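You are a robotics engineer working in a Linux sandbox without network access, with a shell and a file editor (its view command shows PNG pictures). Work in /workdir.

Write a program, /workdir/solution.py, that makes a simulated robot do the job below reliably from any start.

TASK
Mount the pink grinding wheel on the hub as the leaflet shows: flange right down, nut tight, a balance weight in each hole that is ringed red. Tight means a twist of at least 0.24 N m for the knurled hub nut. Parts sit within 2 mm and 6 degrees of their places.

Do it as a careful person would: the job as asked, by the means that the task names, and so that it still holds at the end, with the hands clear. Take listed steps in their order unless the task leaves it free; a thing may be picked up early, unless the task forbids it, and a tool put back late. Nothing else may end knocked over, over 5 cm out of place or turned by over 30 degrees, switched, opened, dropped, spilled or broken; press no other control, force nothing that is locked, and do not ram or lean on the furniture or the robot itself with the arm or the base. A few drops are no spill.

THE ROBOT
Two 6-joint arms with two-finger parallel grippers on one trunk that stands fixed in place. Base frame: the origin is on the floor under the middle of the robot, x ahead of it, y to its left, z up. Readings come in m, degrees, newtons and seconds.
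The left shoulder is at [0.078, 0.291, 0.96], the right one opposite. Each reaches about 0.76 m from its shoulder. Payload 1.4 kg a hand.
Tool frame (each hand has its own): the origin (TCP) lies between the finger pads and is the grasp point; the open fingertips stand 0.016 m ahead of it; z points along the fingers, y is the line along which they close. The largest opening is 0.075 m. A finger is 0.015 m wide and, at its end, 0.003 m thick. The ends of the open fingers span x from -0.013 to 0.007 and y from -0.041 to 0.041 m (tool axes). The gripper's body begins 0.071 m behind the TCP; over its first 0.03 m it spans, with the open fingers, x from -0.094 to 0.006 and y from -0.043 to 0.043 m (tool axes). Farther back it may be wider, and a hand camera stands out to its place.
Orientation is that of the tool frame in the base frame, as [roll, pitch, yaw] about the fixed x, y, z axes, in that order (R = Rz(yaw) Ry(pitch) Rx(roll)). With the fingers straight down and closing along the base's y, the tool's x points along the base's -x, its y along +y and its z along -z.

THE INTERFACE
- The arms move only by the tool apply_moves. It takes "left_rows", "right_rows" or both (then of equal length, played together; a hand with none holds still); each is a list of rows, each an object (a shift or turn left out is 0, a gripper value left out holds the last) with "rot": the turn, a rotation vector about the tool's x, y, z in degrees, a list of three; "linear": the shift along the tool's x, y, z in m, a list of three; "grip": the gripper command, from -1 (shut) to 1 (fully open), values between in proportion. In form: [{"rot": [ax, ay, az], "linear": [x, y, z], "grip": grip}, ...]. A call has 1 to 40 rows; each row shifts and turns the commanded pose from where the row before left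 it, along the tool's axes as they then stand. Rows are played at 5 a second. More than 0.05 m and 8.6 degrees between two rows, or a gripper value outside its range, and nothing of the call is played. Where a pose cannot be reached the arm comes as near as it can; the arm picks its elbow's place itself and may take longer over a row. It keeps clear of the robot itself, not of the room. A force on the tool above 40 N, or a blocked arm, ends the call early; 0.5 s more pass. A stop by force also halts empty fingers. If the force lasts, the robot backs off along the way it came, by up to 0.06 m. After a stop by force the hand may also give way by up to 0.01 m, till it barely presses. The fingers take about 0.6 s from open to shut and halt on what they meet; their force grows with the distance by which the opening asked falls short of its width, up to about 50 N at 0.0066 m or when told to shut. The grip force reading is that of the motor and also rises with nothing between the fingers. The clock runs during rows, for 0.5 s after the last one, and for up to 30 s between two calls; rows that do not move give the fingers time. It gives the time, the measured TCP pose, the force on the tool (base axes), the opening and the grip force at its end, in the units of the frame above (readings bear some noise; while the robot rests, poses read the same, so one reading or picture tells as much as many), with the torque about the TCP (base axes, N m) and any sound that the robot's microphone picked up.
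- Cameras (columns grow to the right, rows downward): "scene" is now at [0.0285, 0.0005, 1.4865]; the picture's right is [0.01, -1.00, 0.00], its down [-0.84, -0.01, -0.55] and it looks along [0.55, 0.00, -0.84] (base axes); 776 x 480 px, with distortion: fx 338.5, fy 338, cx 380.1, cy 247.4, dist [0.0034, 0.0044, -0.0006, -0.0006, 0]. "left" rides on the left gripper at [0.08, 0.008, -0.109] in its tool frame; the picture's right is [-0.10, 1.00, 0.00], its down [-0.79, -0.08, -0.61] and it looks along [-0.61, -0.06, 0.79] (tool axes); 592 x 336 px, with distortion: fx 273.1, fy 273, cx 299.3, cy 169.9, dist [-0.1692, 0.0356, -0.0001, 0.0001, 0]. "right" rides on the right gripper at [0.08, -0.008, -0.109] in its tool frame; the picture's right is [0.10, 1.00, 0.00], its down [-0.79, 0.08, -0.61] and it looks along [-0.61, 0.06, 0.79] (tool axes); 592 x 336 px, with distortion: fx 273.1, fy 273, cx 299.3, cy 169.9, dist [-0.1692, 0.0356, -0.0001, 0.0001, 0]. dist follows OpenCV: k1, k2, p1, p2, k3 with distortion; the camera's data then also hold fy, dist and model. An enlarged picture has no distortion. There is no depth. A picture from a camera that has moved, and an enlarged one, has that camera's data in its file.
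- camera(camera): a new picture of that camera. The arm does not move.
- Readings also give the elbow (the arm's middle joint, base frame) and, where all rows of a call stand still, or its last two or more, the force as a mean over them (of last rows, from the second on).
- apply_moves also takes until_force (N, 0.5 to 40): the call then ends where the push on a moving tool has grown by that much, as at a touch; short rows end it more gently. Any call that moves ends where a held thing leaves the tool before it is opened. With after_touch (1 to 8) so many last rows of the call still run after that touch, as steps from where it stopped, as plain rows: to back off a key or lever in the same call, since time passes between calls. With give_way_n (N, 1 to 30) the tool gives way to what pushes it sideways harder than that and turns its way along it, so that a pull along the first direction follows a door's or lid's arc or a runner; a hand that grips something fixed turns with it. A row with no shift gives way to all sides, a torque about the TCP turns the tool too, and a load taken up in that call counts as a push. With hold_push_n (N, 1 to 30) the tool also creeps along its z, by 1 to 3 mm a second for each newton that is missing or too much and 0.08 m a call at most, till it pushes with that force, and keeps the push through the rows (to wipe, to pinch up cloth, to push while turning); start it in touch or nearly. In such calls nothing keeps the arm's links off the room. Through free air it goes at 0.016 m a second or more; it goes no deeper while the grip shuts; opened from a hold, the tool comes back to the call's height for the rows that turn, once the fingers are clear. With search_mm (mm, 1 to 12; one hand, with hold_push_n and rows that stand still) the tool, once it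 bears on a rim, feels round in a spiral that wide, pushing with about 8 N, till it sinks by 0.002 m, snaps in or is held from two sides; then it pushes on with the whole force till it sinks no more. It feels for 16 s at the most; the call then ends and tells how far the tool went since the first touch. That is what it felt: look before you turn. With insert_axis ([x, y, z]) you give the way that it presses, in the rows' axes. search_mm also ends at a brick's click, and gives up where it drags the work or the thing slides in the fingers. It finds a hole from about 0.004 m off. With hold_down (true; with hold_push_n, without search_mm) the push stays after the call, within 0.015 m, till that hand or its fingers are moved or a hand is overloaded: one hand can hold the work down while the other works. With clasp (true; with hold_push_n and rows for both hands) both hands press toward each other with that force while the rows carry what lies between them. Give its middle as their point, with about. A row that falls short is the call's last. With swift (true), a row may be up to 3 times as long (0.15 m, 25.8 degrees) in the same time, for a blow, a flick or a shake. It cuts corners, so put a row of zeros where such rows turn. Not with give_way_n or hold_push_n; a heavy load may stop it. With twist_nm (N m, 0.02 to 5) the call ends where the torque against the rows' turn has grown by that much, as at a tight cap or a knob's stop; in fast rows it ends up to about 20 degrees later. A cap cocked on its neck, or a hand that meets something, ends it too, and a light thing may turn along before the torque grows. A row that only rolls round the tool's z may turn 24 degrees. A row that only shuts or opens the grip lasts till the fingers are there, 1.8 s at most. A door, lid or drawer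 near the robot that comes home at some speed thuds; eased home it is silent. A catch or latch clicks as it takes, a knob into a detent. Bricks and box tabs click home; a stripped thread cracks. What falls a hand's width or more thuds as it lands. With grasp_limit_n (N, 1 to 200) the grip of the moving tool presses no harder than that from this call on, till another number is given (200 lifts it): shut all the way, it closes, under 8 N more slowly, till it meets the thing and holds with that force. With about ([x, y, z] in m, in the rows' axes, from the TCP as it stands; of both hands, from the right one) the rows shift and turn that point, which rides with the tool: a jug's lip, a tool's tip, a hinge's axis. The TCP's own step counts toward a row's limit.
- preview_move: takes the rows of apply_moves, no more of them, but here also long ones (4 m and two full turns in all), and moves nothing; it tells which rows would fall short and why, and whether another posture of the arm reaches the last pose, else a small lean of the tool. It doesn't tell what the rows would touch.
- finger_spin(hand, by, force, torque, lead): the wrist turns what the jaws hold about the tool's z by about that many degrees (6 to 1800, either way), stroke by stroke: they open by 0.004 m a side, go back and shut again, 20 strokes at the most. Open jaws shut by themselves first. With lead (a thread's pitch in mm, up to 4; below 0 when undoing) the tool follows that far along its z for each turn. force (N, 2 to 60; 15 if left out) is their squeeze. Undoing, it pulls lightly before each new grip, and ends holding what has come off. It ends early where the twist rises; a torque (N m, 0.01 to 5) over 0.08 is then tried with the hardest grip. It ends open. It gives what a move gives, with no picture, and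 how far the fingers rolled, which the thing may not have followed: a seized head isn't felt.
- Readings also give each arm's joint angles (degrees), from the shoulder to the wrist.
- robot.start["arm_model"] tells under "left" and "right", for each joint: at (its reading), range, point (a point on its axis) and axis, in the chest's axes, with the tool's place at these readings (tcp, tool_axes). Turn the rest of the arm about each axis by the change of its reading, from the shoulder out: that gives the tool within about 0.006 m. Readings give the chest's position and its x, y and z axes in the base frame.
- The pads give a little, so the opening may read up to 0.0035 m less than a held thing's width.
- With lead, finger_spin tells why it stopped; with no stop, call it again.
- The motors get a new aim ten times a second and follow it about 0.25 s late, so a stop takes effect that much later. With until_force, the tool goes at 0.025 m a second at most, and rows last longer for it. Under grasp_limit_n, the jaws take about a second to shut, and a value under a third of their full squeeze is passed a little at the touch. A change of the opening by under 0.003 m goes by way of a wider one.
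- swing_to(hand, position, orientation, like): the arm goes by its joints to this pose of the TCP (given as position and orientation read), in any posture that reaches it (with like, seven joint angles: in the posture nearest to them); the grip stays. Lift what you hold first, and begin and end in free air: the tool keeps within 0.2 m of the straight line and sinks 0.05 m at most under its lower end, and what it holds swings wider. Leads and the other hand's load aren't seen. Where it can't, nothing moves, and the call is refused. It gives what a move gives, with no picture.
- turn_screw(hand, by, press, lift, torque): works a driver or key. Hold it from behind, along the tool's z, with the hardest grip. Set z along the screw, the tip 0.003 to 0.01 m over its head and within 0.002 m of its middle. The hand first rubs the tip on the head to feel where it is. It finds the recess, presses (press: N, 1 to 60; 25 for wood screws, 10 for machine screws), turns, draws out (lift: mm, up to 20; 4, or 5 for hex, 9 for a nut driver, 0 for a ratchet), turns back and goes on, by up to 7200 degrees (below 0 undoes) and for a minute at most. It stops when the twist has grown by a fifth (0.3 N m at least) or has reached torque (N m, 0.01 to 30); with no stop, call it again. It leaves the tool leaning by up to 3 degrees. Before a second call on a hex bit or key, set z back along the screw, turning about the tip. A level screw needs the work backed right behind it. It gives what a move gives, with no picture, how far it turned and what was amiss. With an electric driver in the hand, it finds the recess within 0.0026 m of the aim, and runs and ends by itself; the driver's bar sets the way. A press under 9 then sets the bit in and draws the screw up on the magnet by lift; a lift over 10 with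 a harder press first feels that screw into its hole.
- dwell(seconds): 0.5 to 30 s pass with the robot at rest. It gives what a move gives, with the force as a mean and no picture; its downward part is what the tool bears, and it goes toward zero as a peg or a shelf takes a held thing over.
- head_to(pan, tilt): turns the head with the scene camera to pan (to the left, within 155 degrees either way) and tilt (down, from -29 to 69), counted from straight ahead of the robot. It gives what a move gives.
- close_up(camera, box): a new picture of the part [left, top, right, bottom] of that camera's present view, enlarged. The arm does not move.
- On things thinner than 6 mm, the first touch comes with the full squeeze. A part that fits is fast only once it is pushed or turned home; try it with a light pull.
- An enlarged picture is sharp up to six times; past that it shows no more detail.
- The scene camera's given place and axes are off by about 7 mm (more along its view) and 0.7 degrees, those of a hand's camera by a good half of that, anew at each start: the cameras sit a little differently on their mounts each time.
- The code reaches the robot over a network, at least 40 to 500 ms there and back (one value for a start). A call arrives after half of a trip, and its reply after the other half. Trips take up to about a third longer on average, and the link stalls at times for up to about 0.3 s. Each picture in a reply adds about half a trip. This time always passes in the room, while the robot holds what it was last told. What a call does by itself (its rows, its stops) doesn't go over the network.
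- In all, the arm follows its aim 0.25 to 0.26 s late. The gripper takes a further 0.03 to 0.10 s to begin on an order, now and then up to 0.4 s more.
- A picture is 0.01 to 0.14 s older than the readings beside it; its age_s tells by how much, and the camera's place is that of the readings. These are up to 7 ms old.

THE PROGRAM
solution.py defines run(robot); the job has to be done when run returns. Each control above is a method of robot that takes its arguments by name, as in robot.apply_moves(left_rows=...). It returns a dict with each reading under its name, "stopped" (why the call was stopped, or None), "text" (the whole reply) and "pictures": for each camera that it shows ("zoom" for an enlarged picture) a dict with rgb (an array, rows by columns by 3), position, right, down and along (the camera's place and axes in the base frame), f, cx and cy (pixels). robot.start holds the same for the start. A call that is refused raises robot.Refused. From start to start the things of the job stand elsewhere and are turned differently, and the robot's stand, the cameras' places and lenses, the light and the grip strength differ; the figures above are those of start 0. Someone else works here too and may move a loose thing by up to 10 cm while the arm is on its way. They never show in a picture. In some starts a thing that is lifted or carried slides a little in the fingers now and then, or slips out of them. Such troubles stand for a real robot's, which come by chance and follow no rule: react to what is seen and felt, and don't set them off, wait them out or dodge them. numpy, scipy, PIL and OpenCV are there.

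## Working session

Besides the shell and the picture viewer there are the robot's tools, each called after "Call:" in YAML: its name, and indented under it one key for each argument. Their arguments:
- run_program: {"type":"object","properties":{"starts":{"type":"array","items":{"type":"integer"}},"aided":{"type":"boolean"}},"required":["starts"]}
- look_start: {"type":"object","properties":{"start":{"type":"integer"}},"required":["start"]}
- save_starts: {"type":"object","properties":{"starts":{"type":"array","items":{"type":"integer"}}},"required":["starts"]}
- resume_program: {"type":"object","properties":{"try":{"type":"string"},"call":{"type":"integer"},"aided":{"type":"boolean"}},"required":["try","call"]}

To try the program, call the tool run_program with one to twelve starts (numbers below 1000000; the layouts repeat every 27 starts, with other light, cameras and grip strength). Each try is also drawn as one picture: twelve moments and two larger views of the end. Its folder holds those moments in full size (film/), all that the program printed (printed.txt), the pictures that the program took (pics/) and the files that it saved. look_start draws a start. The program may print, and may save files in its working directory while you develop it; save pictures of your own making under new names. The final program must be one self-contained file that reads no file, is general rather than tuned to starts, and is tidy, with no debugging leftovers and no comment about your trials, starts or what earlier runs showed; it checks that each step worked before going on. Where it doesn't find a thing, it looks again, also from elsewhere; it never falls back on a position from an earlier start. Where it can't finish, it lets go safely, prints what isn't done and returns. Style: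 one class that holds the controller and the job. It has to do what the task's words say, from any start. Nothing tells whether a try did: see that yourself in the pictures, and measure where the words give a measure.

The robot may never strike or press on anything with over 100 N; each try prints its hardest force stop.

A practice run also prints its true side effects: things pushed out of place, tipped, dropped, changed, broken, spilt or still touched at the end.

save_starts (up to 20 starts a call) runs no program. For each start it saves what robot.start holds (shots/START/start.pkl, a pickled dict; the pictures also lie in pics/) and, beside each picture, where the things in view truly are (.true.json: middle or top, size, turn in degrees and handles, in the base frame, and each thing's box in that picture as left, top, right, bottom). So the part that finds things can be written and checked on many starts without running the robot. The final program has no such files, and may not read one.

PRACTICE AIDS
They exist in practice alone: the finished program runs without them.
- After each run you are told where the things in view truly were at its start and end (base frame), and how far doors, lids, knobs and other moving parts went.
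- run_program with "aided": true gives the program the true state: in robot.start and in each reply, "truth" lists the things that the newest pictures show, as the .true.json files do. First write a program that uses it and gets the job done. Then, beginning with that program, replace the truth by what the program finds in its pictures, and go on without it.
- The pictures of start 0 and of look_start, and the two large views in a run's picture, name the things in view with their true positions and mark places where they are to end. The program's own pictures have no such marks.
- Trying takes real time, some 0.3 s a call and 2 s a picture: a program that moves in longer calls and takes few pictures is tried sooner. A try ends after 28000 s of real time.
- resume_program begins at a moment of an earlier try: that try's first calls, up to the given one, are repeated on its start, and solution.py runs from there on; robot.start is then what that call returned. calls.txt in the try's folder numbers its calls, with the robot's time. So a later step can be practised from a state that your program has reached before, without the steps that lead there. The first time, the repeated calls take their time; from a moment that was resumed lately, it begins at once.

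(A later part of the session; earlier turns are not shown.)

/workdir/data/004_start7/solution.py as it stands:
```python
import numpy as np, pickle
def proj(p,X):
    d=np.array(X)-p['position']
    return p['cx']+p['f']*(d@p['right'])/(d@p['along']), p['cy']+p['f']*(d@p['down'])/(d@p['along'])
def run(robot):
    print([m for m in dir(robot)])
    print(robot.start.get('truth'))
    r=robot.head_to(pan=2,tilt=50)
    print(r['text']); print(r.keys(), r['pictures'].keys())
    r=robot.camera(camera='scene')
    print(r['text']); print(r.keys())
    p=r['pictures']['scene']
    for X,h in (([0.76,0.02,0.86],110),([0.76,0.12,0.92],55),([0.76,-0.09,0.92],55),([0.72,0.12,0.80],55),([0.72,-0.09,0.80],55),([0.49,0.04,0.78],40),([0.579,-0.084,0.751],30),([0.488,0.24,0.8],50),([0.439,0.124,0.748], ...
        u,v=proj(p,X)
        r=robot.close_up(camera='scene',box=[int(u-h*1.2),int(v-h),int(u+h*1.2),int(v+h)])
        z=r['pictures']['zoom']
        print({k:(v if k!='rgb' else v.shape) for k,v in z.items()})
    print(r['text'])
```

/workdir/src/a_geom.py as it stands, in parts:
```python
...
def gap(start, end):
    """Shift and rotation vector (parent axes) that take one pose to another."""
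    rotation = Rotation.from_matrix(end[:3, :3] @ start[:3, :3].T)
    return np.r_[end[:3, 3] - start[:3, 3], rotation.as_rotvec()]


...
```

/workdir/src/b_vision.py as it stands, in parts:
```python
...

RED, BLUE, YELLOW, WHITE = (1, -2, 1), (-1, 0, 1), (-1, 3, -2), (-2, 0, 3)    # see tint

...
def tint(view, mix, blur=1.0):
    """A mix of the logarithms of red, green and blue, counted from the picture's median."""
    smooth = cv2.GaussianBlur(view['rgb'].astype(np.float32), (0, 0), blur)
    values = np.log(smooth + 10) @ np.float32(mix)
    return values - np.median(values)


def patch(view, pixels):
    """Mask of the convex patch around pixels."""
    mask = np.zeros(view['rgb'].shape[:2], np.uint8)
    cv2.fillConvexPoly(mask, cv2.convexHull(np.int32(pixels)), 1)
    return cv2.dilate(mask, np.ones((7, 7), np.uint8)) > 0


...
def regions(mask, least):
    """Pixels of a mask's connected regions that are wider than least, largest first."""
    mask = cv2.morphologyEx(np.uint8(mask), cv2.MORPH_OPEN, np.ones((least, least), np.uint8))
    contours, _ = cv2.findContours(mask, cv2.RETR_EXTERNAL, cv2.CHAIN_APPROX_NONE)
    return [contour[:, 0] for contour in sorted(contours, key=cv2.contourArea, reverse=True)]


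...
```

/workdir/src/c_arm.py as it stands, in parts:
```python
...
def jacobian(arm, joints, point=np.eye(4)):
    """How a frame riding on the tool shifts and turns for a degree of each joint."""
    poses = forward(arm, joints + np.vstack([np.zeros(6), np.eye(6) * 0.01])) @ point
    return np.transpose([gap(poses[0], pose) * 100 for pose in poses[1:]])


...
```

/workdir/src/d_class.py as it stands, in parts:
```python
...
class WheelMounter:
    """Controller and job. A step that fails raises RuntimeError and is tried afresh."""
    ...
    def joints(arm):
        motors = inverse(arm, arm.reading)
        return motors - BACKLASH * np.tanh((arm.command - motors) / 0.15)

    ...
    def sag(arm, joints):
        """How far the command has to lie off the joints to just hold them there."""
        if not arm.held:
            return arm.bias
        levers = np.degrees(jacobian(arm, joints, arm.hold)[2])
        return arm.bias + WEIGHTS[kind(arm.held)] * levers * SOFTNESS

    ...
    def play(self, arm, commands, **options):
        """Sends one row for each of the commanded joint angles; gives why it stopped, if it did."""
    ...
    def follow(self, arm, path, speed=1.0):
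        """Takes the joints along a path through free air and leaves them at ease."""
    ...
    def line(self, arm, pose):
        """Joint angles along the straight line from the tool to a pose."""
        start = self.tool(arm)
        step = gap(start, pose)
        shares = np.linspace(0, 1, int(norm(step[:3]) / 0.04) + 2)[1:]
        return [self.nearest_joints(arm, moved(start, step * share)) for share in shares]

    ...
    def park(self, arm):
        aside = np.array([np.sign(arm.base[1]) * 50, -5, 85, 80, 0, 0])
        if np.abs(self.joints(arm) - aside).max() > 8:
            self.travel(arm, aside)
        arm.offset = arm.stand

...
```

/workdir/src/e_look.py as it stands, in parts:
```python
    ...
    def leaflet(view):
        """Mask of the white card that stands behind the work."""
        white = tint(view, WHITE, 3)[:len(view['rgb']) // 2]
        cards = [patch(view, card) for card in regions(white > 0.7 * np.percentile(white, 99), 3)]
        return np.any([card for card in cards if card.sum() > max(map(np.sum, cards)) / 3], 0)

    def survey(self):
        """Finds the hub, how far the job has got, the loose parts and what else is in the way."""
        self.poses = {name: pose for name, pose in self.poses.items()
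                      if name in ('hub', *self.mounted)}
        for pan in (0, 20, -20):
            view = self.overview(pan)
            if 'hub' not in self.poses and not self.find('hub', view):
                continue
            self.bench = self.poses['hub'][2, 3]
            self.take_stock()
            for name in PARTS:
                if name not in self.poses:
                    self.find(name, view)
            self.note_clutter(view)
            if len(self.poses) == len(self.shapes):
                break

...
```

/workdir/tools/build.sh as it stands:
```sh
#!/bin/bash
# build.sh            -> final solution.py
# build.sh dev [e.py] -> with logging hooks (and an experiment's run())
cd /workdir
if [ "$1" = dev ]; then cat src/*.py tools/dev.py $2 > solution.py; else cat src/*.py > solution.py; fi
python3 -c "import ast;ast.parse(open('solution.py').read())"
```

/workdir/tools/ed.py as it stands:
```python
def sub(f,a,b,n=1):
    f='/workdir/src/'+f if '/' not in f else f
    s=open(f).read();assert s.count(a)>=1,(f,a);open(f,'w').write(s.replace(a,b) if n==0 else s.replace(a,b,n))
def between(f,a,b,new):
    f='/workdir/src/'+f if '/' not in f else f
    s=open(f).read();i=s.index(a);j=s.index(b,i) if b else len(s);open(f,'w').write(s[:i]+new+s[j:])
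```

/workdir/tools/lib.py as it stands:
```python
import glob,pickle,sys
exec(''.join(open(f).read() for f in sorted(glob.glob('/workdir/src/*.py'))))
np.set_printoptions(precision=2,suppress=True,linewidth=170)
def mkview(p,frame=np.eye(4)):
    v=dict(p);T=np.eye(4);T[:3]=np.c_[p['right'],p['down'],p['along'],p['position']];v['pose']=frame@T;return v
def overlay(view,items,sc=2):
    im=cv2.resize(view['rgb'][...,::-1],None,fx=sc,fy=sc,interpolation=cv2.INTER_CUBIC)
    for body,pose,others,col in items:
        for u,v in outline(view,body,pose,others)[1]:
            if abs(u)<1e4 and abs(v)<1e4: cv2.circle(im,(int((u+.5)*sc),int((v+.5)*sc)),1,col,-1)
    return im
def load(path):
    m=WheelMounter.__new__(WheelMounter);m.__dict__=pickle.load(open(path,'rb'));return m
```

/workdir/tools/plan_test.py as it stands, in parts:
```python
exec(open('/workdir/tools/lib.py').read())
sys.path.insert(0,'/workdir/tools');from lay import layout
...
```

```bash
cd /workdir; cat tools/lg.sh; awk -F'[][ ]' '$2>=165 && $2<=235' runs/038_start21/log.txt | grep -v "fit " | cut -d']' -f2- | tr -s ' ' | cut -c1-150 | head -50
```

```text
#!/bin/bash
# lg.sh RUN START FROM_PATTERN [exclude regex] : log from first match on
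sed -n "/$3/,\$p" /workdir/runs/$1_start$2/log.txt | grep -Ev "${4:-^$}" | sed 's/  */ /g; s/\[ /[/g; s/ \]/]/g' | cut -c1-${W:-150}
 follow l 2 [-29. 30. 78. 45. -18. -29.] err [-0.22 -0.1 1.09 0.09 -0.2 -0.44] bias [ 0.3 -0.4 -0.1 -0.3 0.2 0.3] lag [0.8 1.9 0.6 0.3 0.8 0.7]
 follow l 1 [-29. 31. 81. 39. -18. -29.] err [ 0.14 0.04 -0.97 0.28 -0.12 -0.11] bias [ 0.2 -0.4 0.4 -0.4 0.2 0.3] lag [0.7 1.9 1. 0.3 0.8 0.8]
 SIGHT from seat [ 1.1 -1.9 67.5] axis [-3. -2.1] yaw 0.5
 SIGHT from seat [ 1. -1.8 67.4] axis [-3. -2.2] yaw 0.6
 follow l 1 [-29. 34. 81. 39. -18. -29.] err [ 0.01 -0.35 0.24 -0.14 0.05 0.02] bias [ 0.2 -0.2 0.4 -0.3 0.2 0.3] lag [0.7 2. 1. 0.3 0.8 0.8]
 SIGHT from seat [-0.3 -0.5 45.5] axis [-1. -3.4] yaw 0.5
 tap [ 0. 0.28 0. -0.07 0. 0. ] got [ 0.11 0.03 -0.07 -0.41 -0.04 -0.07]
 SIGHT from seat [ 1.6 -1.5 46.1] axis [-1.4 -3.1] yaw 0.6
 tap [0. 0.28 0. 0.4 0. 0. ] got [ 0.06 -0.02 0.01 -0.01 0.04 0.09]
 SIGHT from seat [ 1.6 -1.5 46. ] axis [-1.4 -3.1] yaw 0.6
 tap [0. 0.27 0. 0.41 0.05 0. ] got [-0.07 0.15 0. -0.03 -0. 0.03]
 SIGHT from seat [ 1.4 -1.3 45. ] axis [-1.3 -3.2] yaw 0.5
 tap [0. 0. 0. 0.43 0.09 0. ] got [-0.03 -0. 0. -0.04 0.07 -0.03]
 SIGHT from seat [ 1.3 -1.6 45. ] axis [-1.3 -3. ] yaw 0.4
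 tap [0. 0. 0. 0.43 0. 0. ] got [ 0.06 -0.02 0.04 -0.02 0.01 0.02]
 SIGHT from seat [ 1.3 -1.6 45.1] axis [-1.3 -3.1] yaw 0.5
 tap [0. 0.16 0. 0.4 0. 0. ] got [-0.1 -0.01 0.04 -0.02 -0.02 -0.03]
 SIGHT from seat [ 1.2 -1.5 44.8] axis [-1.3 -3.1] yaw 0.4
 tap [0. 0. 0. 0.42 0. 0. ] got [ 0.08 -0.01 0.04 -0.03 0.01 0.01]
 SIGHT from seat [ 1.2 -1.5 44.9] axis [-1.2 -3.1] yaw 0.5
 tap [0. 0. 0. 0.4 0. 0. ] got [ 0.05 0.02 -0.1 0.16 0.08 0.04]
 SIGHT from seat [ 1.1 -1.3 44.9] axis [-1.2 -3.1] yaw 0.5
 tap [0. 0. 0. 0.37 0. 0. ] got [-0.09 -0.02 0.04 0.04 -0.11 -0.05]
 SIGHT from seat [ 0.8 -1.1 44.8] axis [-1.2 -3.1] yaw 0.4
 tap [0. 0. 0. 0.28 0. 0. ] got [ 0.01 -0.06 0.12 0.02 0.08 0.05]
 SIGHT from seat [ 0.4 -0.8 44.8] axis [-1.1 -3.2] yaw 0.3
 tap [0. 0.16 0. 0.15 0. 0. ] got [-0.16 0.31 -0.04 0.08 0.01 -0.02]
 SIGHT from seat [-0.1 -0.6 41.9] axis [-0.8 -3.3] yaw 0.2
 tap [ 0. -0.19 0. 0.17 0.06 0. ] got [ 0.34 -0.27 0.1 -0.13 0.13 0.02]
 SIGHT from seat [ 0.2 -1.2 44.5] axis [-1. -3.1] yaw 0.5
 tap [ 0. 0. 0. 0.18 -0.05 0. ] got [-0.15 0. -0.1 0.1 -0.02 -0.03]
 SIGHT from seat [ 0.3 -1.2 44.6] axis [-1.1 -3. ] yaw 0.3
 tap [0. 0. 0. 0.19 0. 0. ] got [-0.2 0.01 -0.08 0.07 0.01 0.01]
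 SIGHT from seat [ 0.3 -1.2 44.6] axis [-1.1 -3.1] yaw 0.1
 tap [0. 0. 0. 0.2 0. 0. ] got [ 0.07 -0.04 0.08 0.02 -0.1 -0.03]
 SIGHT from seat [-0.1 -1. 44.5] axis [-1. -3.1] yaw 0.2
 tap [0. 0. 0. 0.1 0. 0. ] got [ 0.04 0.04 -0.02 -0.01 -0.02 -0.04]
 SIGHT from seat [-0.1 -1. 44.6] axis [-1. -3.1] yaw 0.3
 tap [0. 0.16 0. 0.07 0. 0. ] got [-0.08 0.28 -0.02 0.06 0.04 0.05]
 SIGHT from seat [-0.4 -0.7 42.2] axis [-0.7 -3.2] yaw 0.1
 tap [0. 0. 0. 0.06 0. 0. ] got [ 0.16 0.02 -0.05 0.02 0.02 0.05]
 SIGHT from seat [-0.4 -0.8 42.3] axis [-0.8 -3.2] yaw 0.2
 settle 59 calls, left [-0.2 0.5 0.5 -2.7 -0.3 -0.3]
 dip 0.012 got [-0.1 1.54 0.06 -0.06 -0.01 -0.12] lead [-0.06 1.9 -0.04 -0.12 -0.01 0.06]
 SIGHT from seat [-2.4 0.5 30.6] axis [ 0.6 -3.9] yaw 0.2
 SIGHT from seat [-2.4 0.5 30.5] axis [ 0.6 -3.9] yaw 0.2
 tap [ 0. 0.78 0. -1.08 -0.11 0. ] got [ 0.33 1.17 0.06 -1.05 0.09 0.13]
 SIGHT from seat [-0.4 -0.2 20.7] axis [ 1.8 -3.9] yaw 0.2
```

```bash
cd /workdir; awk -F'[][ ]' '$2>=474 && $2<=560' runs/038_start6/log.txt | grep -v "fit " | cut -d']' -f2- | tr -s ' ' | cut -c1-150 | head -60
```

```text
 follow r 1 [ 31. 47. 67. 32. -19. -19.] err [ 0.05 -0.51 -0.13 0.31 -0.2 0.06] bias [-0.3 -0.5 -0.2 -0.3 -0.6 0.2] lag [0.5 1.5 0.9 1.1 0.5 1. ]
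 SIGHT from seat [ 2.5 -2.3 36.5] axis [-1.6 -0.3] yaw -142.3
 SIGHT from seat [ 2.1 -2.4 36.6] axis [-1. 0.5] yaw -142.3
 follow r 1 [ 30. 49. 67. 30. -20. -19.] err [-0.12 -0.65 0.04 -0.68 0.23 -0.03] bias [-0.3 -0.2 -0.2 -0. -0.7 0.2] lag [0.5 1.6 0.9 0.9 0.6 1. ]
 SIGHT from seat [ 4.7 1.4 18.8] axis [-0.8 0.1] yaw -142.2
 tap [ 0. 0.68 0. 0.61 -0.36 0. ] got [ 0.1 0.28 0.11 0.21 -0.18 0.05]
 SIGHT from seat [ 2.4 1.2 14.5] axis [0.3 0.4] yaw -141.9
 tap [ 0. 0.29 0. 0.3 -0.05 0. ] got [ 0.08 0.24 -0.11 0.11 -0.08 -0.01]
 SIGHT from seat [ 2. 1.2 12.9] axis [0.4 0.2] yaw -141.9
 tap [0. 0. 0. 0.33 0. 0. ] got [-0.04 0.01 0.01 0.56 -0.07 -0.09]
 SIGHT from seat [-0.3 -0.4 11.8] axis [0.9 0.6] yaw -142.2
 tap [ 0. 0. 0. -0.36 0. 0. ] got [-0.02 -0.03 0.02 -0. 0.04 0.1 ]
 SIGHT from seat [-0.2 -0.4 11.9] axis [0.8 0.5] yaw -142.1
 tap [ 0. 0. 0. -0.35 -0.07 0. ] got [-0.05 0.01 0. -0.31 -0.08 -0.09]
 SIGHT from seat [ 0.6 0.2 12.5] axis [0.6 0.4] yaw -141.9
 tap [ 0. 0. 0. -0.09 0. 0. ] got [ 0.01 0.04 -0.02 -0.02 -0. 0.01]
 SIGHT from seat [ 0.6 0.2 12.3] axis [0.7 0.5] yaw -141.8
 tap [ 0. 0. 0. -0.09 0. 0. ] got [-0.04 -0.03 -0.01 -0.39 -0.01 0. ]
 SIGHT from seat [ 2.5 1.4 13.2] axis [0.1 0.1] yaw -141.9
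 tap [0. 0. 0. 0.43 0. 0. ] got [ 0.13 0.09 -0.12 0.57 -0.01 0.03]
 SIGHT from seat [ 0.4 -0.1 12.1] axis [0.7 0.4] yaw -141.9
 tap [ 0. 0. 0. -0.19 -0.07 0. ] got [-0.02 -0.12 0.25 -0.22 -0.03 0.03]
 SIGHT from seat [ 0.3 0.2 12.2] axis [0.6 0.3] yaw -141.9
 tap [ 0. 0. 0. -0.17 0. 0. ] got [-0.01 0.1 -0.21 0.11 -0.01 -0.02]
 SIGHT from seat [ 0.5 0.3 12.3] axis [0.6 0.3] yaw -142.1
 tap [ 0. 0. 0. -0.11 0. 0. ] got [-0.01 -0.17 0.3 -0.36 0.02 0.07]
 SIGHT from seat [ 1.3 0.9 12.5] axis [0.6 0.2] yaw -141.8
 tap [0. 0. 0. 0.14 0. 0. ] got [-0.03 0.05 -0.07 0.13 0.02 -0.08]
 SIGHT from seat [ 1. 0.5 12.4] axis [0.5 0.1] yaw -141.8
 settle 41 calls, left [-0.3 -0.1 -1.9 0.4 -1.7 -0.7]
 dip 0.012 got [-0. 0.81 -0.04 -0.06 -0.17 -0.02] lead [ 0.04 2.05 0.11 -0.07 0.15 0.1 ]
 SIGHT from seat [-0.1 0.4 6.1] axis [0.9 0.3] yaw -141.7
 work_in got [-0.06 -1.38 4.12 -7.01 -0.67 0.83] lead [ 0.34 -0.52 1.45 1.11 1.8 -0.35]
 SIGHT from seat [7.3 6.1 7.2] axis [-2.1 -2.3] yaw -142.3
 follow r 1 [ 30. 48. 71. 27. -21. -19.] err [-0.39 0.39 0.99 -0.53 -0.96 -0.03] bias [-0.3 -0.4 -0.7 0.2 -0.2 0.2] lag [0.5 1.8 1.3 1.1 0.9 0.9]
 SIGHT from seat [-3.6 -2.2 10.5] axis [ 0. -0.2] yaw -142.2
 follow r 1 [ 30. 48. 71. 27. -21. -19.] err [-0.05 0.07 -0.11 0.81 0.06 -0. ] bias [-0.3 -0.4 -0.7 -0.1 -0.2 0.2] lag [0.5 1.8 1.3 1.4 0.9 0.9]
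 SIGHT from seat [-1.1 -0.7 11.9] axis [-0.6 -0.6] yaw -142.2
 tap [ 0. 0.29 0. -0.69 0. 0. ] got [ 0.11 0.45 -0.08 -1.62 0.12 0.07]
 SIGHT from seat [ 4.5 3. 11.4] axis [-1.6 -1.3] yaw -142.0
 tap [ 0. -0.17 0. 1.17 0.08 0. ] got [ 0.05 -0.15 0.23 0.34 0.67 0.03]
 SIGHT from seat [ 4.2 0.3 10. ] axis [-1.4 -0.7] yaw -142.4
 tap [ 0. -0.18 0. 0.71 -0.56 0. ] got [-0.07 -0.08 -0.04 0.44 -0.79 -0.06]
 SIGHT from seat [ 1.3 0.9 10.4] axis [-0.8 -0.9] yaw -142.3
 tap [0. 0. 0. 0.17 0. 0. ] got [-0.05 0.05 -0.07 0.69 0.15 0.04]
 SIGHT from seat [-1.1 -0.8 9.1] axis [-0.3 -0.5] yaw -142.4
 tap [ 0. 0. 0. -0.55 0. 0. ] got [-0.03 -0.07 0.12 -0.34 -0.13 -0.05]
 SIGHT from seat [ 0.2 -0. 9.9] axis [-0.6 -0.7] yaw -142.3
 tap [ 0. 0. 0. -0.19 0. 0. ] got [ 0.05 0.04 -0.13 -0.16 0.13 0.02]
 SIGHT from seat [ 1. 0.3 10.6] axis [-0.7 -0.8] yaw -142.1
 settle 23 calls, left [-0.2 0.1 -0.1 -0.6 -0.5 -0.5]
 dip 0.012 got [-0.02 0.72 -0.27 0.16 -0.2 -0.11] lead [-0.03 2.3 0.39 0. 0.07 0.09]
 SIGHT from seat [0.5 0.6 6. ] axis [-0.4 -0.7] yaw -142.0
 work_in got [ 0.22 0.07 1.45 -2.21 0.09 0.6 ] lead [ 0.12 -0.47 0.55 0.12 1.08 -0.46]
 SIGHT from seat [ 0.6 1.2 -0.3] axis [-0.5 -1.2] yaw -142.4
 RELEASE ['right']
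 grip (0.02,) 0.0203 0.0
 follow r 1 [ 29. 43. 77. 26. -21. -20.] err [ 0.23 0.77 0.08 0.35 0.48 -0.02] bias [-0.1 -0.3 -0. -0.1 -0.2 0. ] lag [0.6 2.2 1.2 1.2 1.2 0.9]
 SURVEY []
 follow r 1 [-50. -6. 85. 80. 1. 0.] err [ 0.3 -1.25 0.06 0.18 0.59 0.29] bias [-0.2 0. -0.1 -0.2 -0.4 -0.1] lag [0.7 1.5 1.2 1.1 0.9 0.8]
```

```bash
cd /workdir; cat > /tmp/e.py <<'E'

def run(robot):
    m=WheelMounter(robot);arm=m.arms[1]
    m.park(m.arms[0]);m.follow(arm,np.array([10,30,67,30,-20,-19.]));m.follow(arm,np.array([20,36,67,30,-20,-19.]))
    rng=np.random.default_rng(0);R=[]
    for j,amps in((3,np.linspace(1.2,3.6,13)),(4,np.linspace(1.0,3.4,9)),(1,np.linspace(1.6,3.6,9)),(0,np.linspace(.6,1.8,7))):
        for shape_ in (0,1):
            for A in rng.permutation(amps):
                for way in(1,-1):
                    q=m.joints(arm);rest=q+m.sag(arm,q);p=np.eye(6)[j]*way;T0=arm.reading.copy()
                    if shape_==0: rows=[rest,rest+A*p,rest,rest]
                    else: rows=[rest-0.5*arm.lag*p,rest+1.15*A*p,rest-0.9*arm.lag*p,rest,rest]
                    m.play(arm,rows,swift=True)
                    J=jacobian(arm,q)[:3,j];d=gap(T0,arm.reading)[:3];got=J@d/(J@J)
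                    R.append((j,shape_,way,A,got*way,norm(d-J*got)*1000))
    pickle.dump((R,arm.lag,arm.bias),open('taps.pkl','wb'))
E
tools/build.sh dev /tmp/e.py
```

```text
(no output)
```

Call:
run_program:
  starts: [4,6,21]
  aided: true

```text
start 4: the program ran to its end; ended at 252 s after 155 calls; force stops 0; side effects: none; picture: runs/041_start4/film.png
truly, at the start (base frame, m): pink grinding wheel middle [0.414, 0.164, 0.814], turned -63.0 degrees; wheel flange middle [0.55, -0.066, 0.751], turned -21.0 degrees; balance weight middle [0.386, -0.036, 0.751], turned 40.0 degrees; balance weight middle [0.376, -0.179, 0.751], turned -165.0 degrees; knurled hub nut middle [0.362, 0.021, 0.748], turned -31.0 degrees; wheel cradle middle [0.414, 0.164, 0.762], turned -63.0 degrees; small beech block middle [0.442, -0.16, 0.751], turned -90.0 degrees
truly, at the end (base frame, m): pink grinding wheel middle [0.414, 0.164, 0.814], turned -63.0 degrees; wheel flange middle [0.55, -0.066, 0.751], turned -21.0 degrees; balance weight middle [0.386, -0.036, 0.751], turned 40.0 degrees; balance weight middle [0.376, -0.179, 0.751], turned -165.0 degrees; knurled hub nut middle [0.362, 0.021, 0.748], turned -31.0 degrees; leaflet middle [0.731, 0.01, 0.873], turned -86.0 degrees; small beech block middle [0.442, -0.16, 0.751], turned -90.0 degrees; wheel cradle middle [0.414, 0.164, 0.762], turned -63.0 degrees

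start 6: the program ran to its end; ended at 233 s after 155 calls; force stops 0; side effects: none; picture: runs/041_start6/film.png
truly, at the start (base frame, m): pink grinding wheel middle [0.538, 0.26, 0.814], turned -76.0 degrees; wheel flange middle [0.597, -0.054, 0.751], turned -71.0 degrees; balance weight middle [0.434, -0.084, 0.751], turned -133.0 degrees; balance weight middle [0.518, -0.189, 0.751], turned -72.0 degrees; knurled hub nut middle [0.374, 0.043, 0.748], turned -162.0 degrees; wheel cradle middle [0.538, 0.26, 0.762], turned -76.0 degrees; small beech block middle [0.442, -0.16, 0.751], turned -90.0 degrees
truly, at the end (base frame, m): pink grinding wheel middle [0.538, 0.26, 0.814], turned -76.0 degrees; wheel flange middle [0.597, -0.054, 0.751], turned -71.0 degrees; balance weight middle [0.434, -0.084, 0.751], turned -133.0 degrees; balance weight middle [0.518, -0.189, 0.751], turned -72.0 degrees; knurled hub nut middle [0.374, 0.043, 0.748], turned -162.0 degrees; small beech block middle [0.442, -0.16, 0.751], turned -90.0 degrees; leaflet middle [0.792, 0.115, 0.873], turned -80.0 degrees; wheel cradle middle [0.538, 0.26, 0.762], turned -76.0 degrees

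start 21: the program ran to its end; ended at 256 s after 155 calls; force stops 0; side effects: none; picture: runs/041_start21/film.png
truly, at the start (base frame, m): pink grinding wheel middle [0.461, 0.319, 0.814], turned -98.0 degrees; wheel flange middle [0.63, 0.003, 0.751], turned 175.0 degrees; balance weight middle [0.471, -0.022, 0.766], turned -85.0 degrees; balance weight middle [0.533, -0.187, 0.751], turned -96.0 degrees; knurled hub nut middle [0.407, -0.018, 0.748], turned -31.0 degrees; small beech block middle [0.473, -0.044, 0.751], turned -85.0 degrees; wheel cradle middle [0.461, 0.319, 0.762], turned -98.0 degrees
truly, at the end (base frame, m): pink grinding wheel middle [0.461, 0.319, 0.814], turned -98.0 degrees; wheel flange middle [0.63, 0.003, 0.751], turned 175.0 degrees; balance weight middle [0.471, -0.022, 0.766], turned -85.0 degrees; balance weight middle [0.533, -0.187, 0.751], turned -96.0 degrees; knurled hub nut middle [0.407, -0.018, 0.748], turned -31.0 degrees; small beech block middle [0.473, -0.044, 0.751], turned -85.0 degrees; leaflet middle [0.836, 0.111, 0.873], turned -90.0 degrees; wheel cradle middle [0.461, 0.319, 0.762], turned -98.0 degrees
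```

```bash
cd /workdir; cat > /tmp/p.py <<'E'
import pickle,numpy as np,cv2,sys
rows=[]
for s in sys.argv[2:]:
    R,lag,bias=pickle.load(open(f'runs/{sys.argv[1]}_start{s}/taps.pkl','rb'));R=np.array(R);print(s,lag.round(1),bias.round(1))
    row=[]
    for j in (3,4,1,0):
        im=np.full((260,380,3),255,np.uint8)
        X=lambda a:int(20+a*90);Y=lambda g:int(230-g*150)
        for a in range(5): cv2.line(im,(X(a),0),(X(a),260),(210,)*3)
        for g in (0,.5,1): cv2.line(im,(0,Y(g)),(380,Y(g)),(210,)*3)
        for _,sh,w,A,g,o in R[R[:,0]==j]:
            cv2.circle(im,(X(A),Y(g)),4,[(255,0,0),(0,0,255),(0,150,0)][int(sh)],-1 if w>0 else 1)
        cv2.putText(im,f's{s} j{j+1}',(25,20),0,.6,(0,0,0));row.append(im)
    rows.append(np.hstack(row))
cv2.imwrite('/tmp/a.png',np.vstack(rows))
E
python3 /tmp/p.py 041 4 6 21
```

```text
4 [0.2 1.5 0.5 1.4 1.2 1.1] [-0.   0.2  0.1 -0.2  0.   0. ]
6 [0.3 1.3 0.3 1.2 0.9 0.8] [-0.2  0.   0.2 -0.1 -0.   0.1]
21 [0.3 1.2 0.8 1.3 1.3 1.1] [ 0.   0.   0.2 -0.1 -0.  -0. ]
```

View /tmp/a.png

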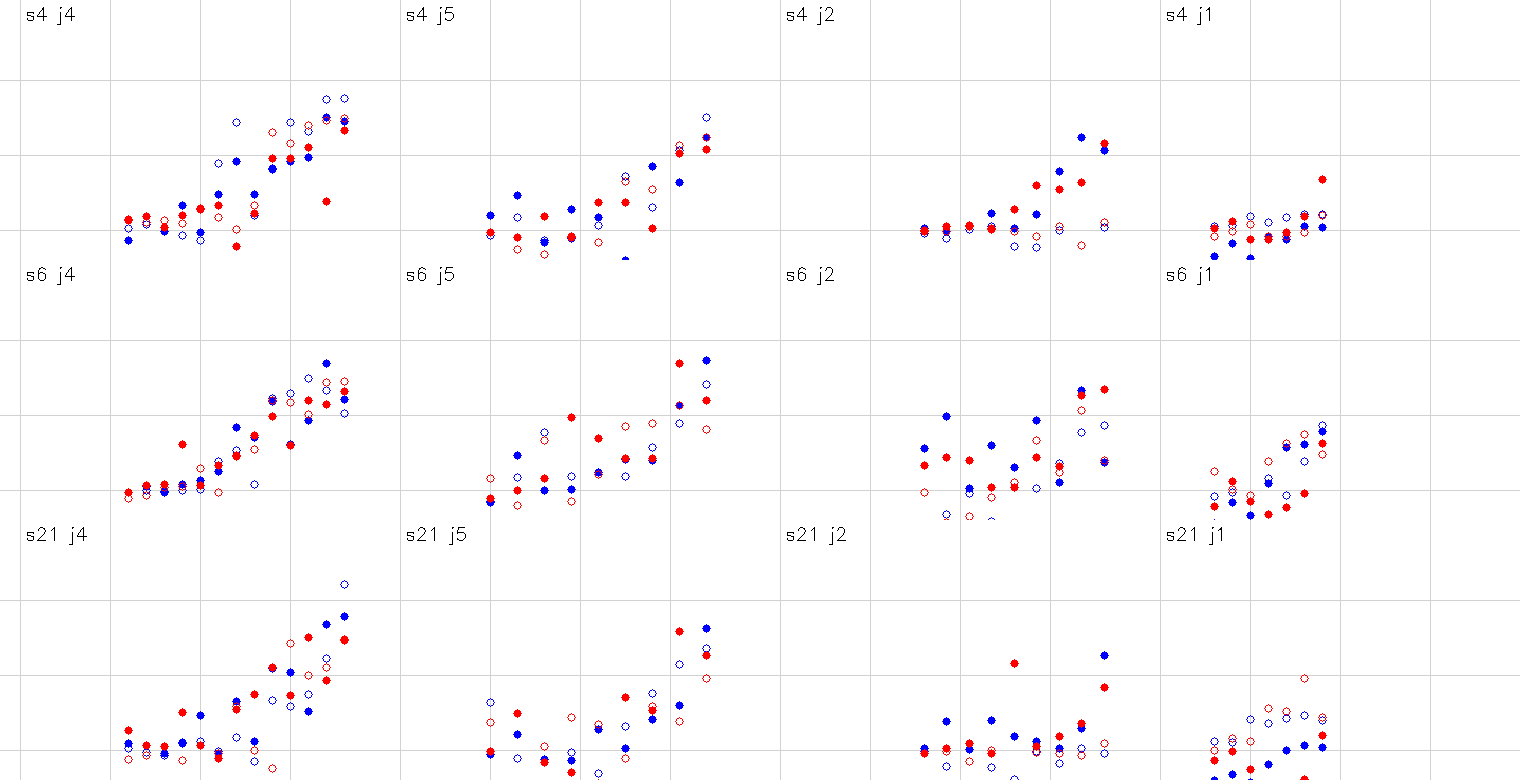

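```bash
cd /workdir; cat > /tmp/l.py <<'E'
exec(open('tools/lib.py').read())
def leaflet(view):
    white = np.minimum(tint(view, (0, 1, 0), 2) / 0.2, tint(view, (-1, 1, 0), 2) / 0.12)
    return patch(view, regions(white > 1, 3)[0]), white
def leaflet(view):
    pale = np.minimum(tint(view, (0, 1, 0)) / 0.25, tint(view, (-1, 1, 0)) / 0.12)
    white=cv2.morphologyEx(np.uint8(pale>1),cv2.MORPH_CLOSE,np.ones((1,11),np.uint8))
    return patch(view, max(regions(white, 2),key=lambda r:np.ptp(r[:,0]))), pale
ims=[]
for f in sorted(glob.glob('data/ov/*.png'),key=lambda f:int(f[8:-4])):
    im=cv2.imread(f);v=dict(rgb=im[...,::-1].copy());m,w=leaflet(v)
    im[w>1]=im[w>1]//2+np.uint8([120,0,0])
    cv2.drawContours(im,cv2.findContours(np.uint8(m),0,1)[0],-1,(0,255,0),3);cv2.putText(im,f[8:-4],(10,60),0,2,(0,255,255),3)
    ims.append(cv2.resize(im[:330],None,fx=.4,fy=.4,interpolation=cv2.INTER_AREA))
cv2.imwrite('/tmp/a.png',np.vstack([np.hstack(ims[i:i+5]) for i in range(0,25,5)]))
E
python3 /tmp/l.py
```

```text
(no output)
```

View /tmp/a.png

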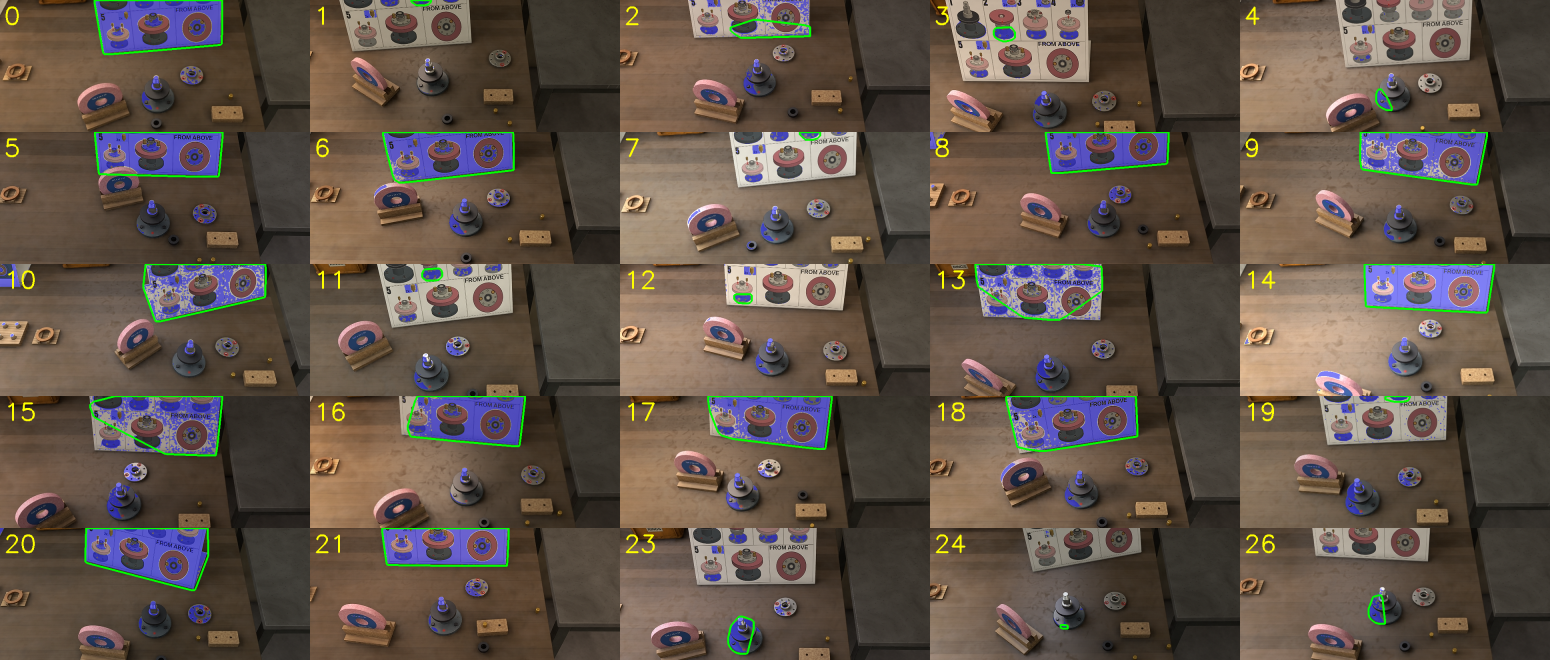

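```bash
cd /workdir; python3 - <<'E'
exec(open('tools/ed.py').read())
s=open('/tmp/l.py').read()
a=s.index('def leaflet');b=s.index('ims=[]')
s=s[:a]+'''def leaflet(view):
    grey = tint(view, (-1, 1, 0), 1.5)
    pale = (grey > np.percentile(grey, 85) - 0.1) & (tint(view, (0, 1, 0)) > 0.25)
    return patch(view, max(regions(pale, 1),key=lambda r:np.ptp(r[:,0]))), pale*2
'''+s[b:]
open('/tmp/l.py','w').write(s)
E
python3 /tmp/l.py
```

```text
(no output)
```

View /tmp/a.png

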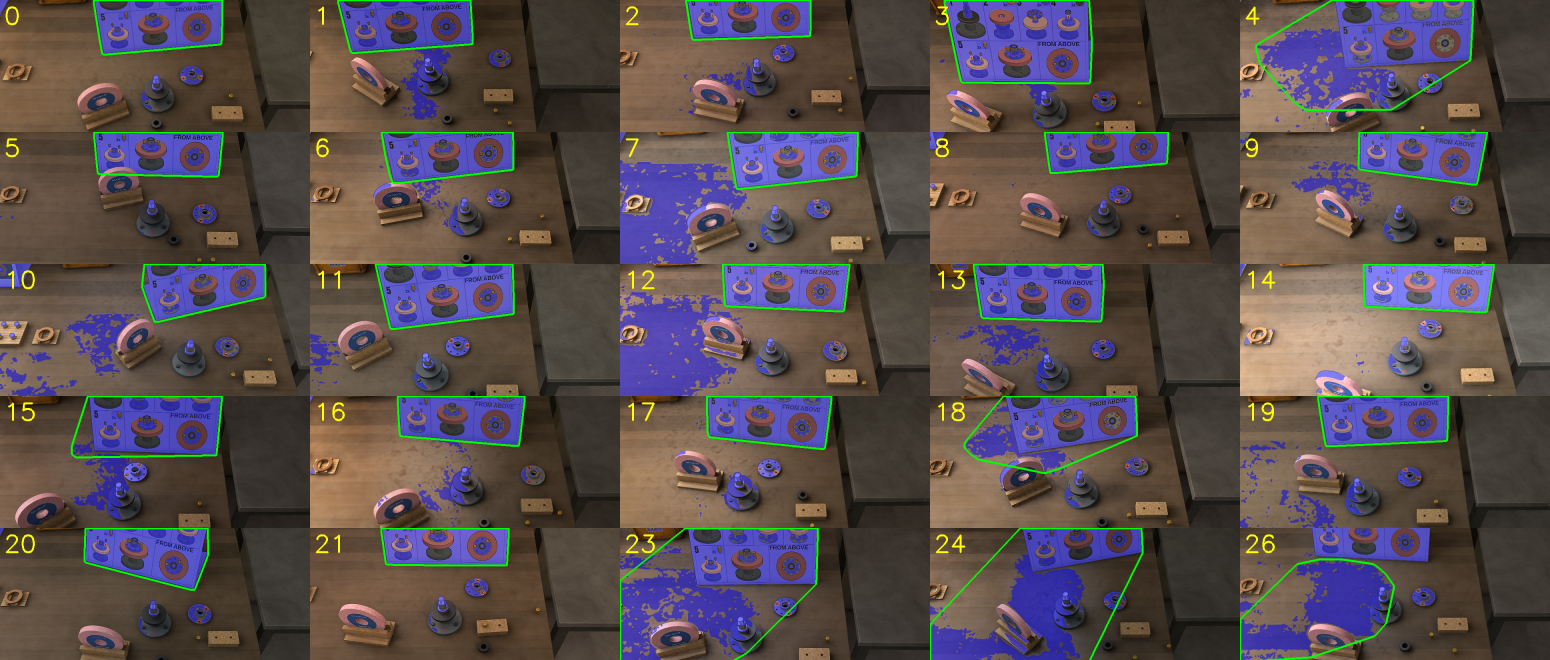

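```bash
cd /workdir; python3 - <<'E'
exec(open('tools/ed.py').read())
s=open('/tmp/l.py').read()
a=s.index('def leaflet');b=s.index('ims=[]')
s=s[:a]+'''def leaflet(view):
    grey = tint(view, (-1, 1, 0), 1.5)
    bright = cv2.morphologyEx(tint(view, (0, 1, 0)), cv2.MORPH_TOPHAT, np.ones((61, 61)))
    pale = (grey > np.percentile(grey, 85) - 0.1) & (bright > 0.25)
    return patch(view, regions(pale, 2)[0]), pale*2
'''+s[b:]
open('/tmp/l.py','w').write(s)
E
python3 /tmp/l.py
```

```text
(no output)
```

View /tmp/a.png

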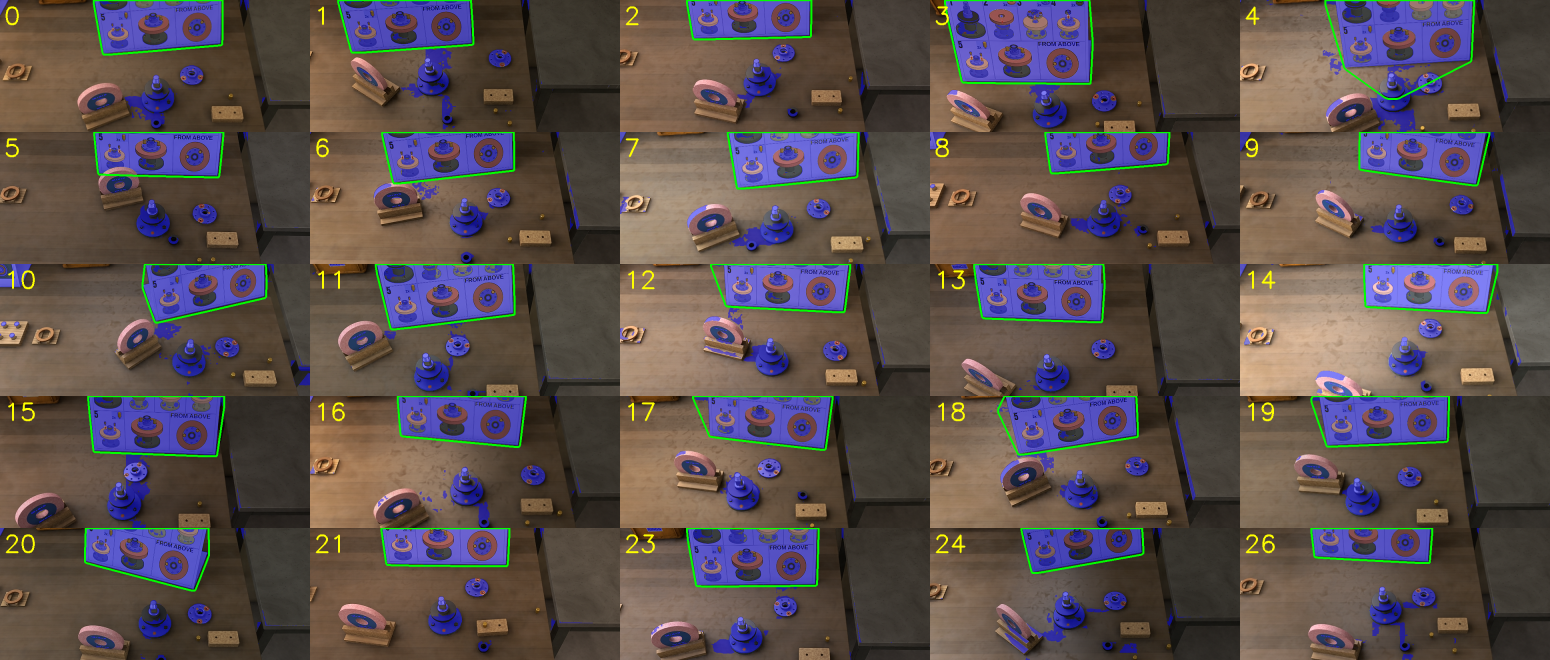

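```bash
cd /workdir; cp -r src backup/src_039; python3 - <<'E'
exec(open('tools/ed.py').read())
between('src/e_look.py','        white = tint(view, WHITE, 3)','    def survey','''        grey = tint(view, (-1, 1, 0), 1.5)
        bright = cv2.morphologyEx(tint(view, (0, 1, 0)), cv2.MORPH_TOPHAT, np.ones((61, 61)))
        white = np.uint8((grey > np.percentile(grey, 85) - 0.1) & (bright > 0.3))
        white[0] = 1    # closes the outline where the picture cuts it
        return patch(view, regions(cv2.fillPoly(white, regions(white, 1)), 31)[0])

''')
sub('src/b_vision.py','RED, BLUE, YELLOW, WHITE = (1, -2, 1), (-1, 0, 1), (-1, 3, -2), (-2, 0, 3)','RED, BLUE, YELLOW = (1, -2, 1), (-1, 0, 1), (-1, 3, -2)')
s=open('/tmp/l.py').read()
a=s.index('def leaflet');b=s.index('ims=[]')
s=s[:a]+'''def leaflet(view):
    c=WheelMounter.leaflet(view);b=np.zeros(c.shape,np.uint8)
    cv2.fillPoly(b,regions((tint(view, YELLOW, 2) > 0.22) & ~c, 15),2)
    return c,b
'''+s[b:].replace('im[:330]','im[:400]')
open('/tmp/l.py','w').write(s)
E
sed -n '/def leaflet/,/def survey/p' src/e_look.py; python3 /tmp/l.py
```

```text
    def leaflet(view):
        """Mask of the white card that stands behind the work."""
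        grey = tint(view, (-1, 1, 0), 1.5)
        bright = cv2.morphologyEx(tint(view, (0, 1, 0)), cv2.MORPH_TOPHAT, np.ones((61, 61)))
        white = np.uint8((grey > np.percentile(grey, 85) - 0.1) & (bright > 0.3))
        white[0] = 1    # closes the outline where the picture cuts it
        return patch(view, regions(cv2.fillPoly(white, regions(white, 1)), 31)[0])

    def survey(self):Traceback (most recent call last):
  File "/tmp/l.py", line 8, in <module>
    im=cv2.imread(f);v=dict(rgb=im[...,::-1].copy());m,w=leaflet(v)
                                                         ~~~~~~~^^^
  File "/tmp/l.py", line 3, in leaflet
    c=WheelMounter.leaflet(view);b=np.zeros(c.shape,np.uint8)
  File "<string>", line 891, in leaflet
cv2.error: OpenCV(4.12.0) :-1: error: (-5:Bad argument) in function 'fillPoly'
> Overload resolution failed:
>  - fillPoly() missing required argument 'color' (pos 3)
>  - fillPoly() missing required argument 'color' (pos 3)
```

View /tmp/a.png

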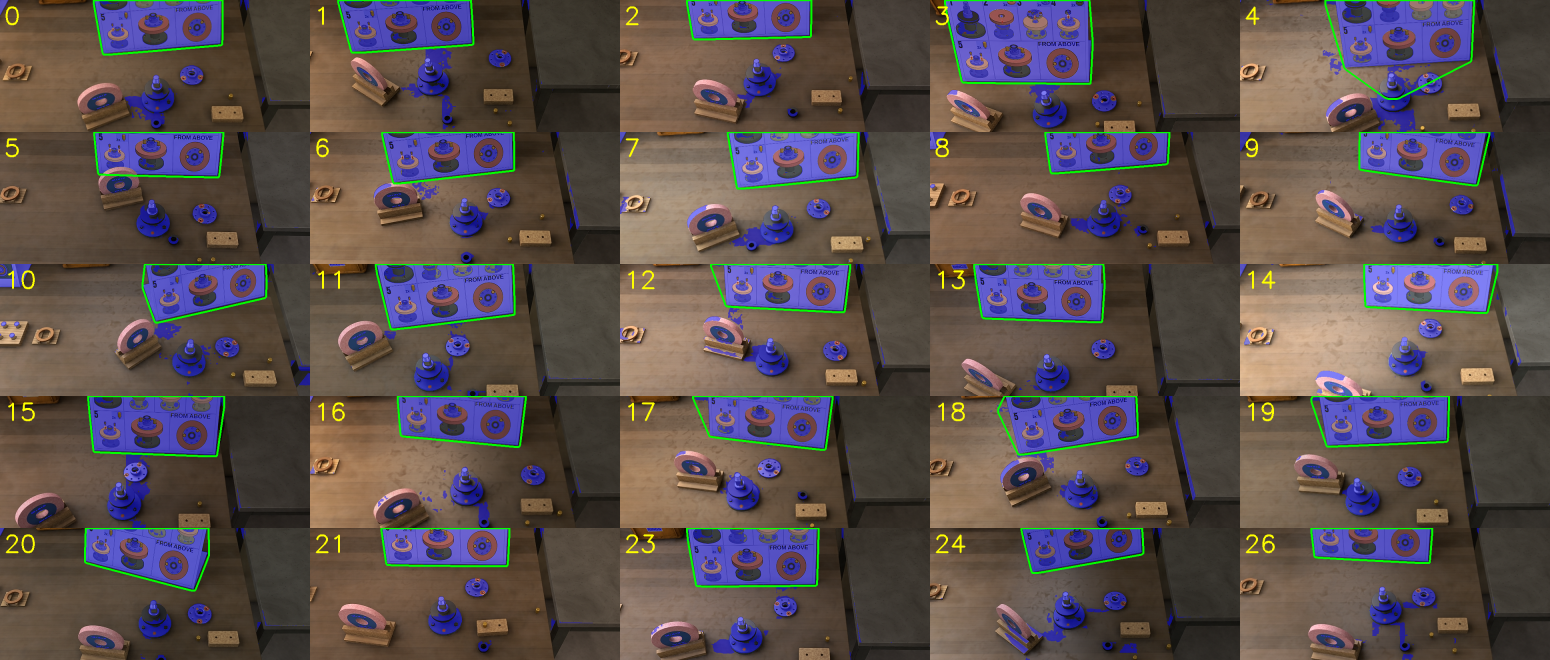

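```bash
cd /workdir; python3 - <<'E'
exec(open('tools/ed.py').read())
sub('src/e_look.py','''        return patch(view, regions(cv2.fillPoly(white, regions(white, 1)), 31)[0])
''','''        cards = regions(cv2.fillPoly(white, regions(white, 1), 1), 31)
        return patch(view, cards[0]) if cards else np.zeros(white.shape, bool)
''')
E
python3 /tmp/l.py && python3 -c "
import cv2;i=cv2.imread('/tmp/a.png');cv2.imwrite('/tmp/a.png',cv2.resize(i,None,fx=.8,fy=.8,interpolation=3))"
```

```text
(no output)
```

View /tmp/a.png

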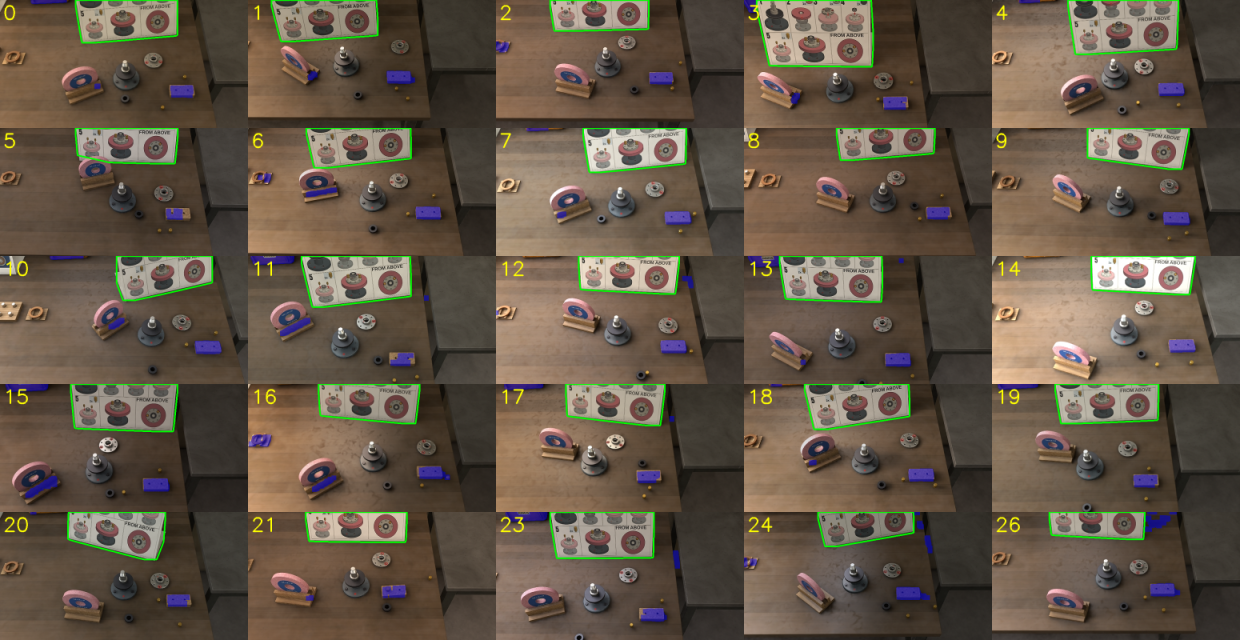

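```bash
cd /workdir; python3 - <<'E'
s=open('/tmp/l.py').read()
s=s.replace("(tint(view, YELLOW, 2) > 0.22)","(cv2.morphologyEx(tint(view, (-1,4,-2), 2), cv2.MORPH_TOPHAT, np.ones((61, 61))) > 0.4)").replace('im[:400]','im[130:400]')
open('/tmp/l.py','w').write(s)
E
python3 /tmp/l.py
```

```text
(no output)
```

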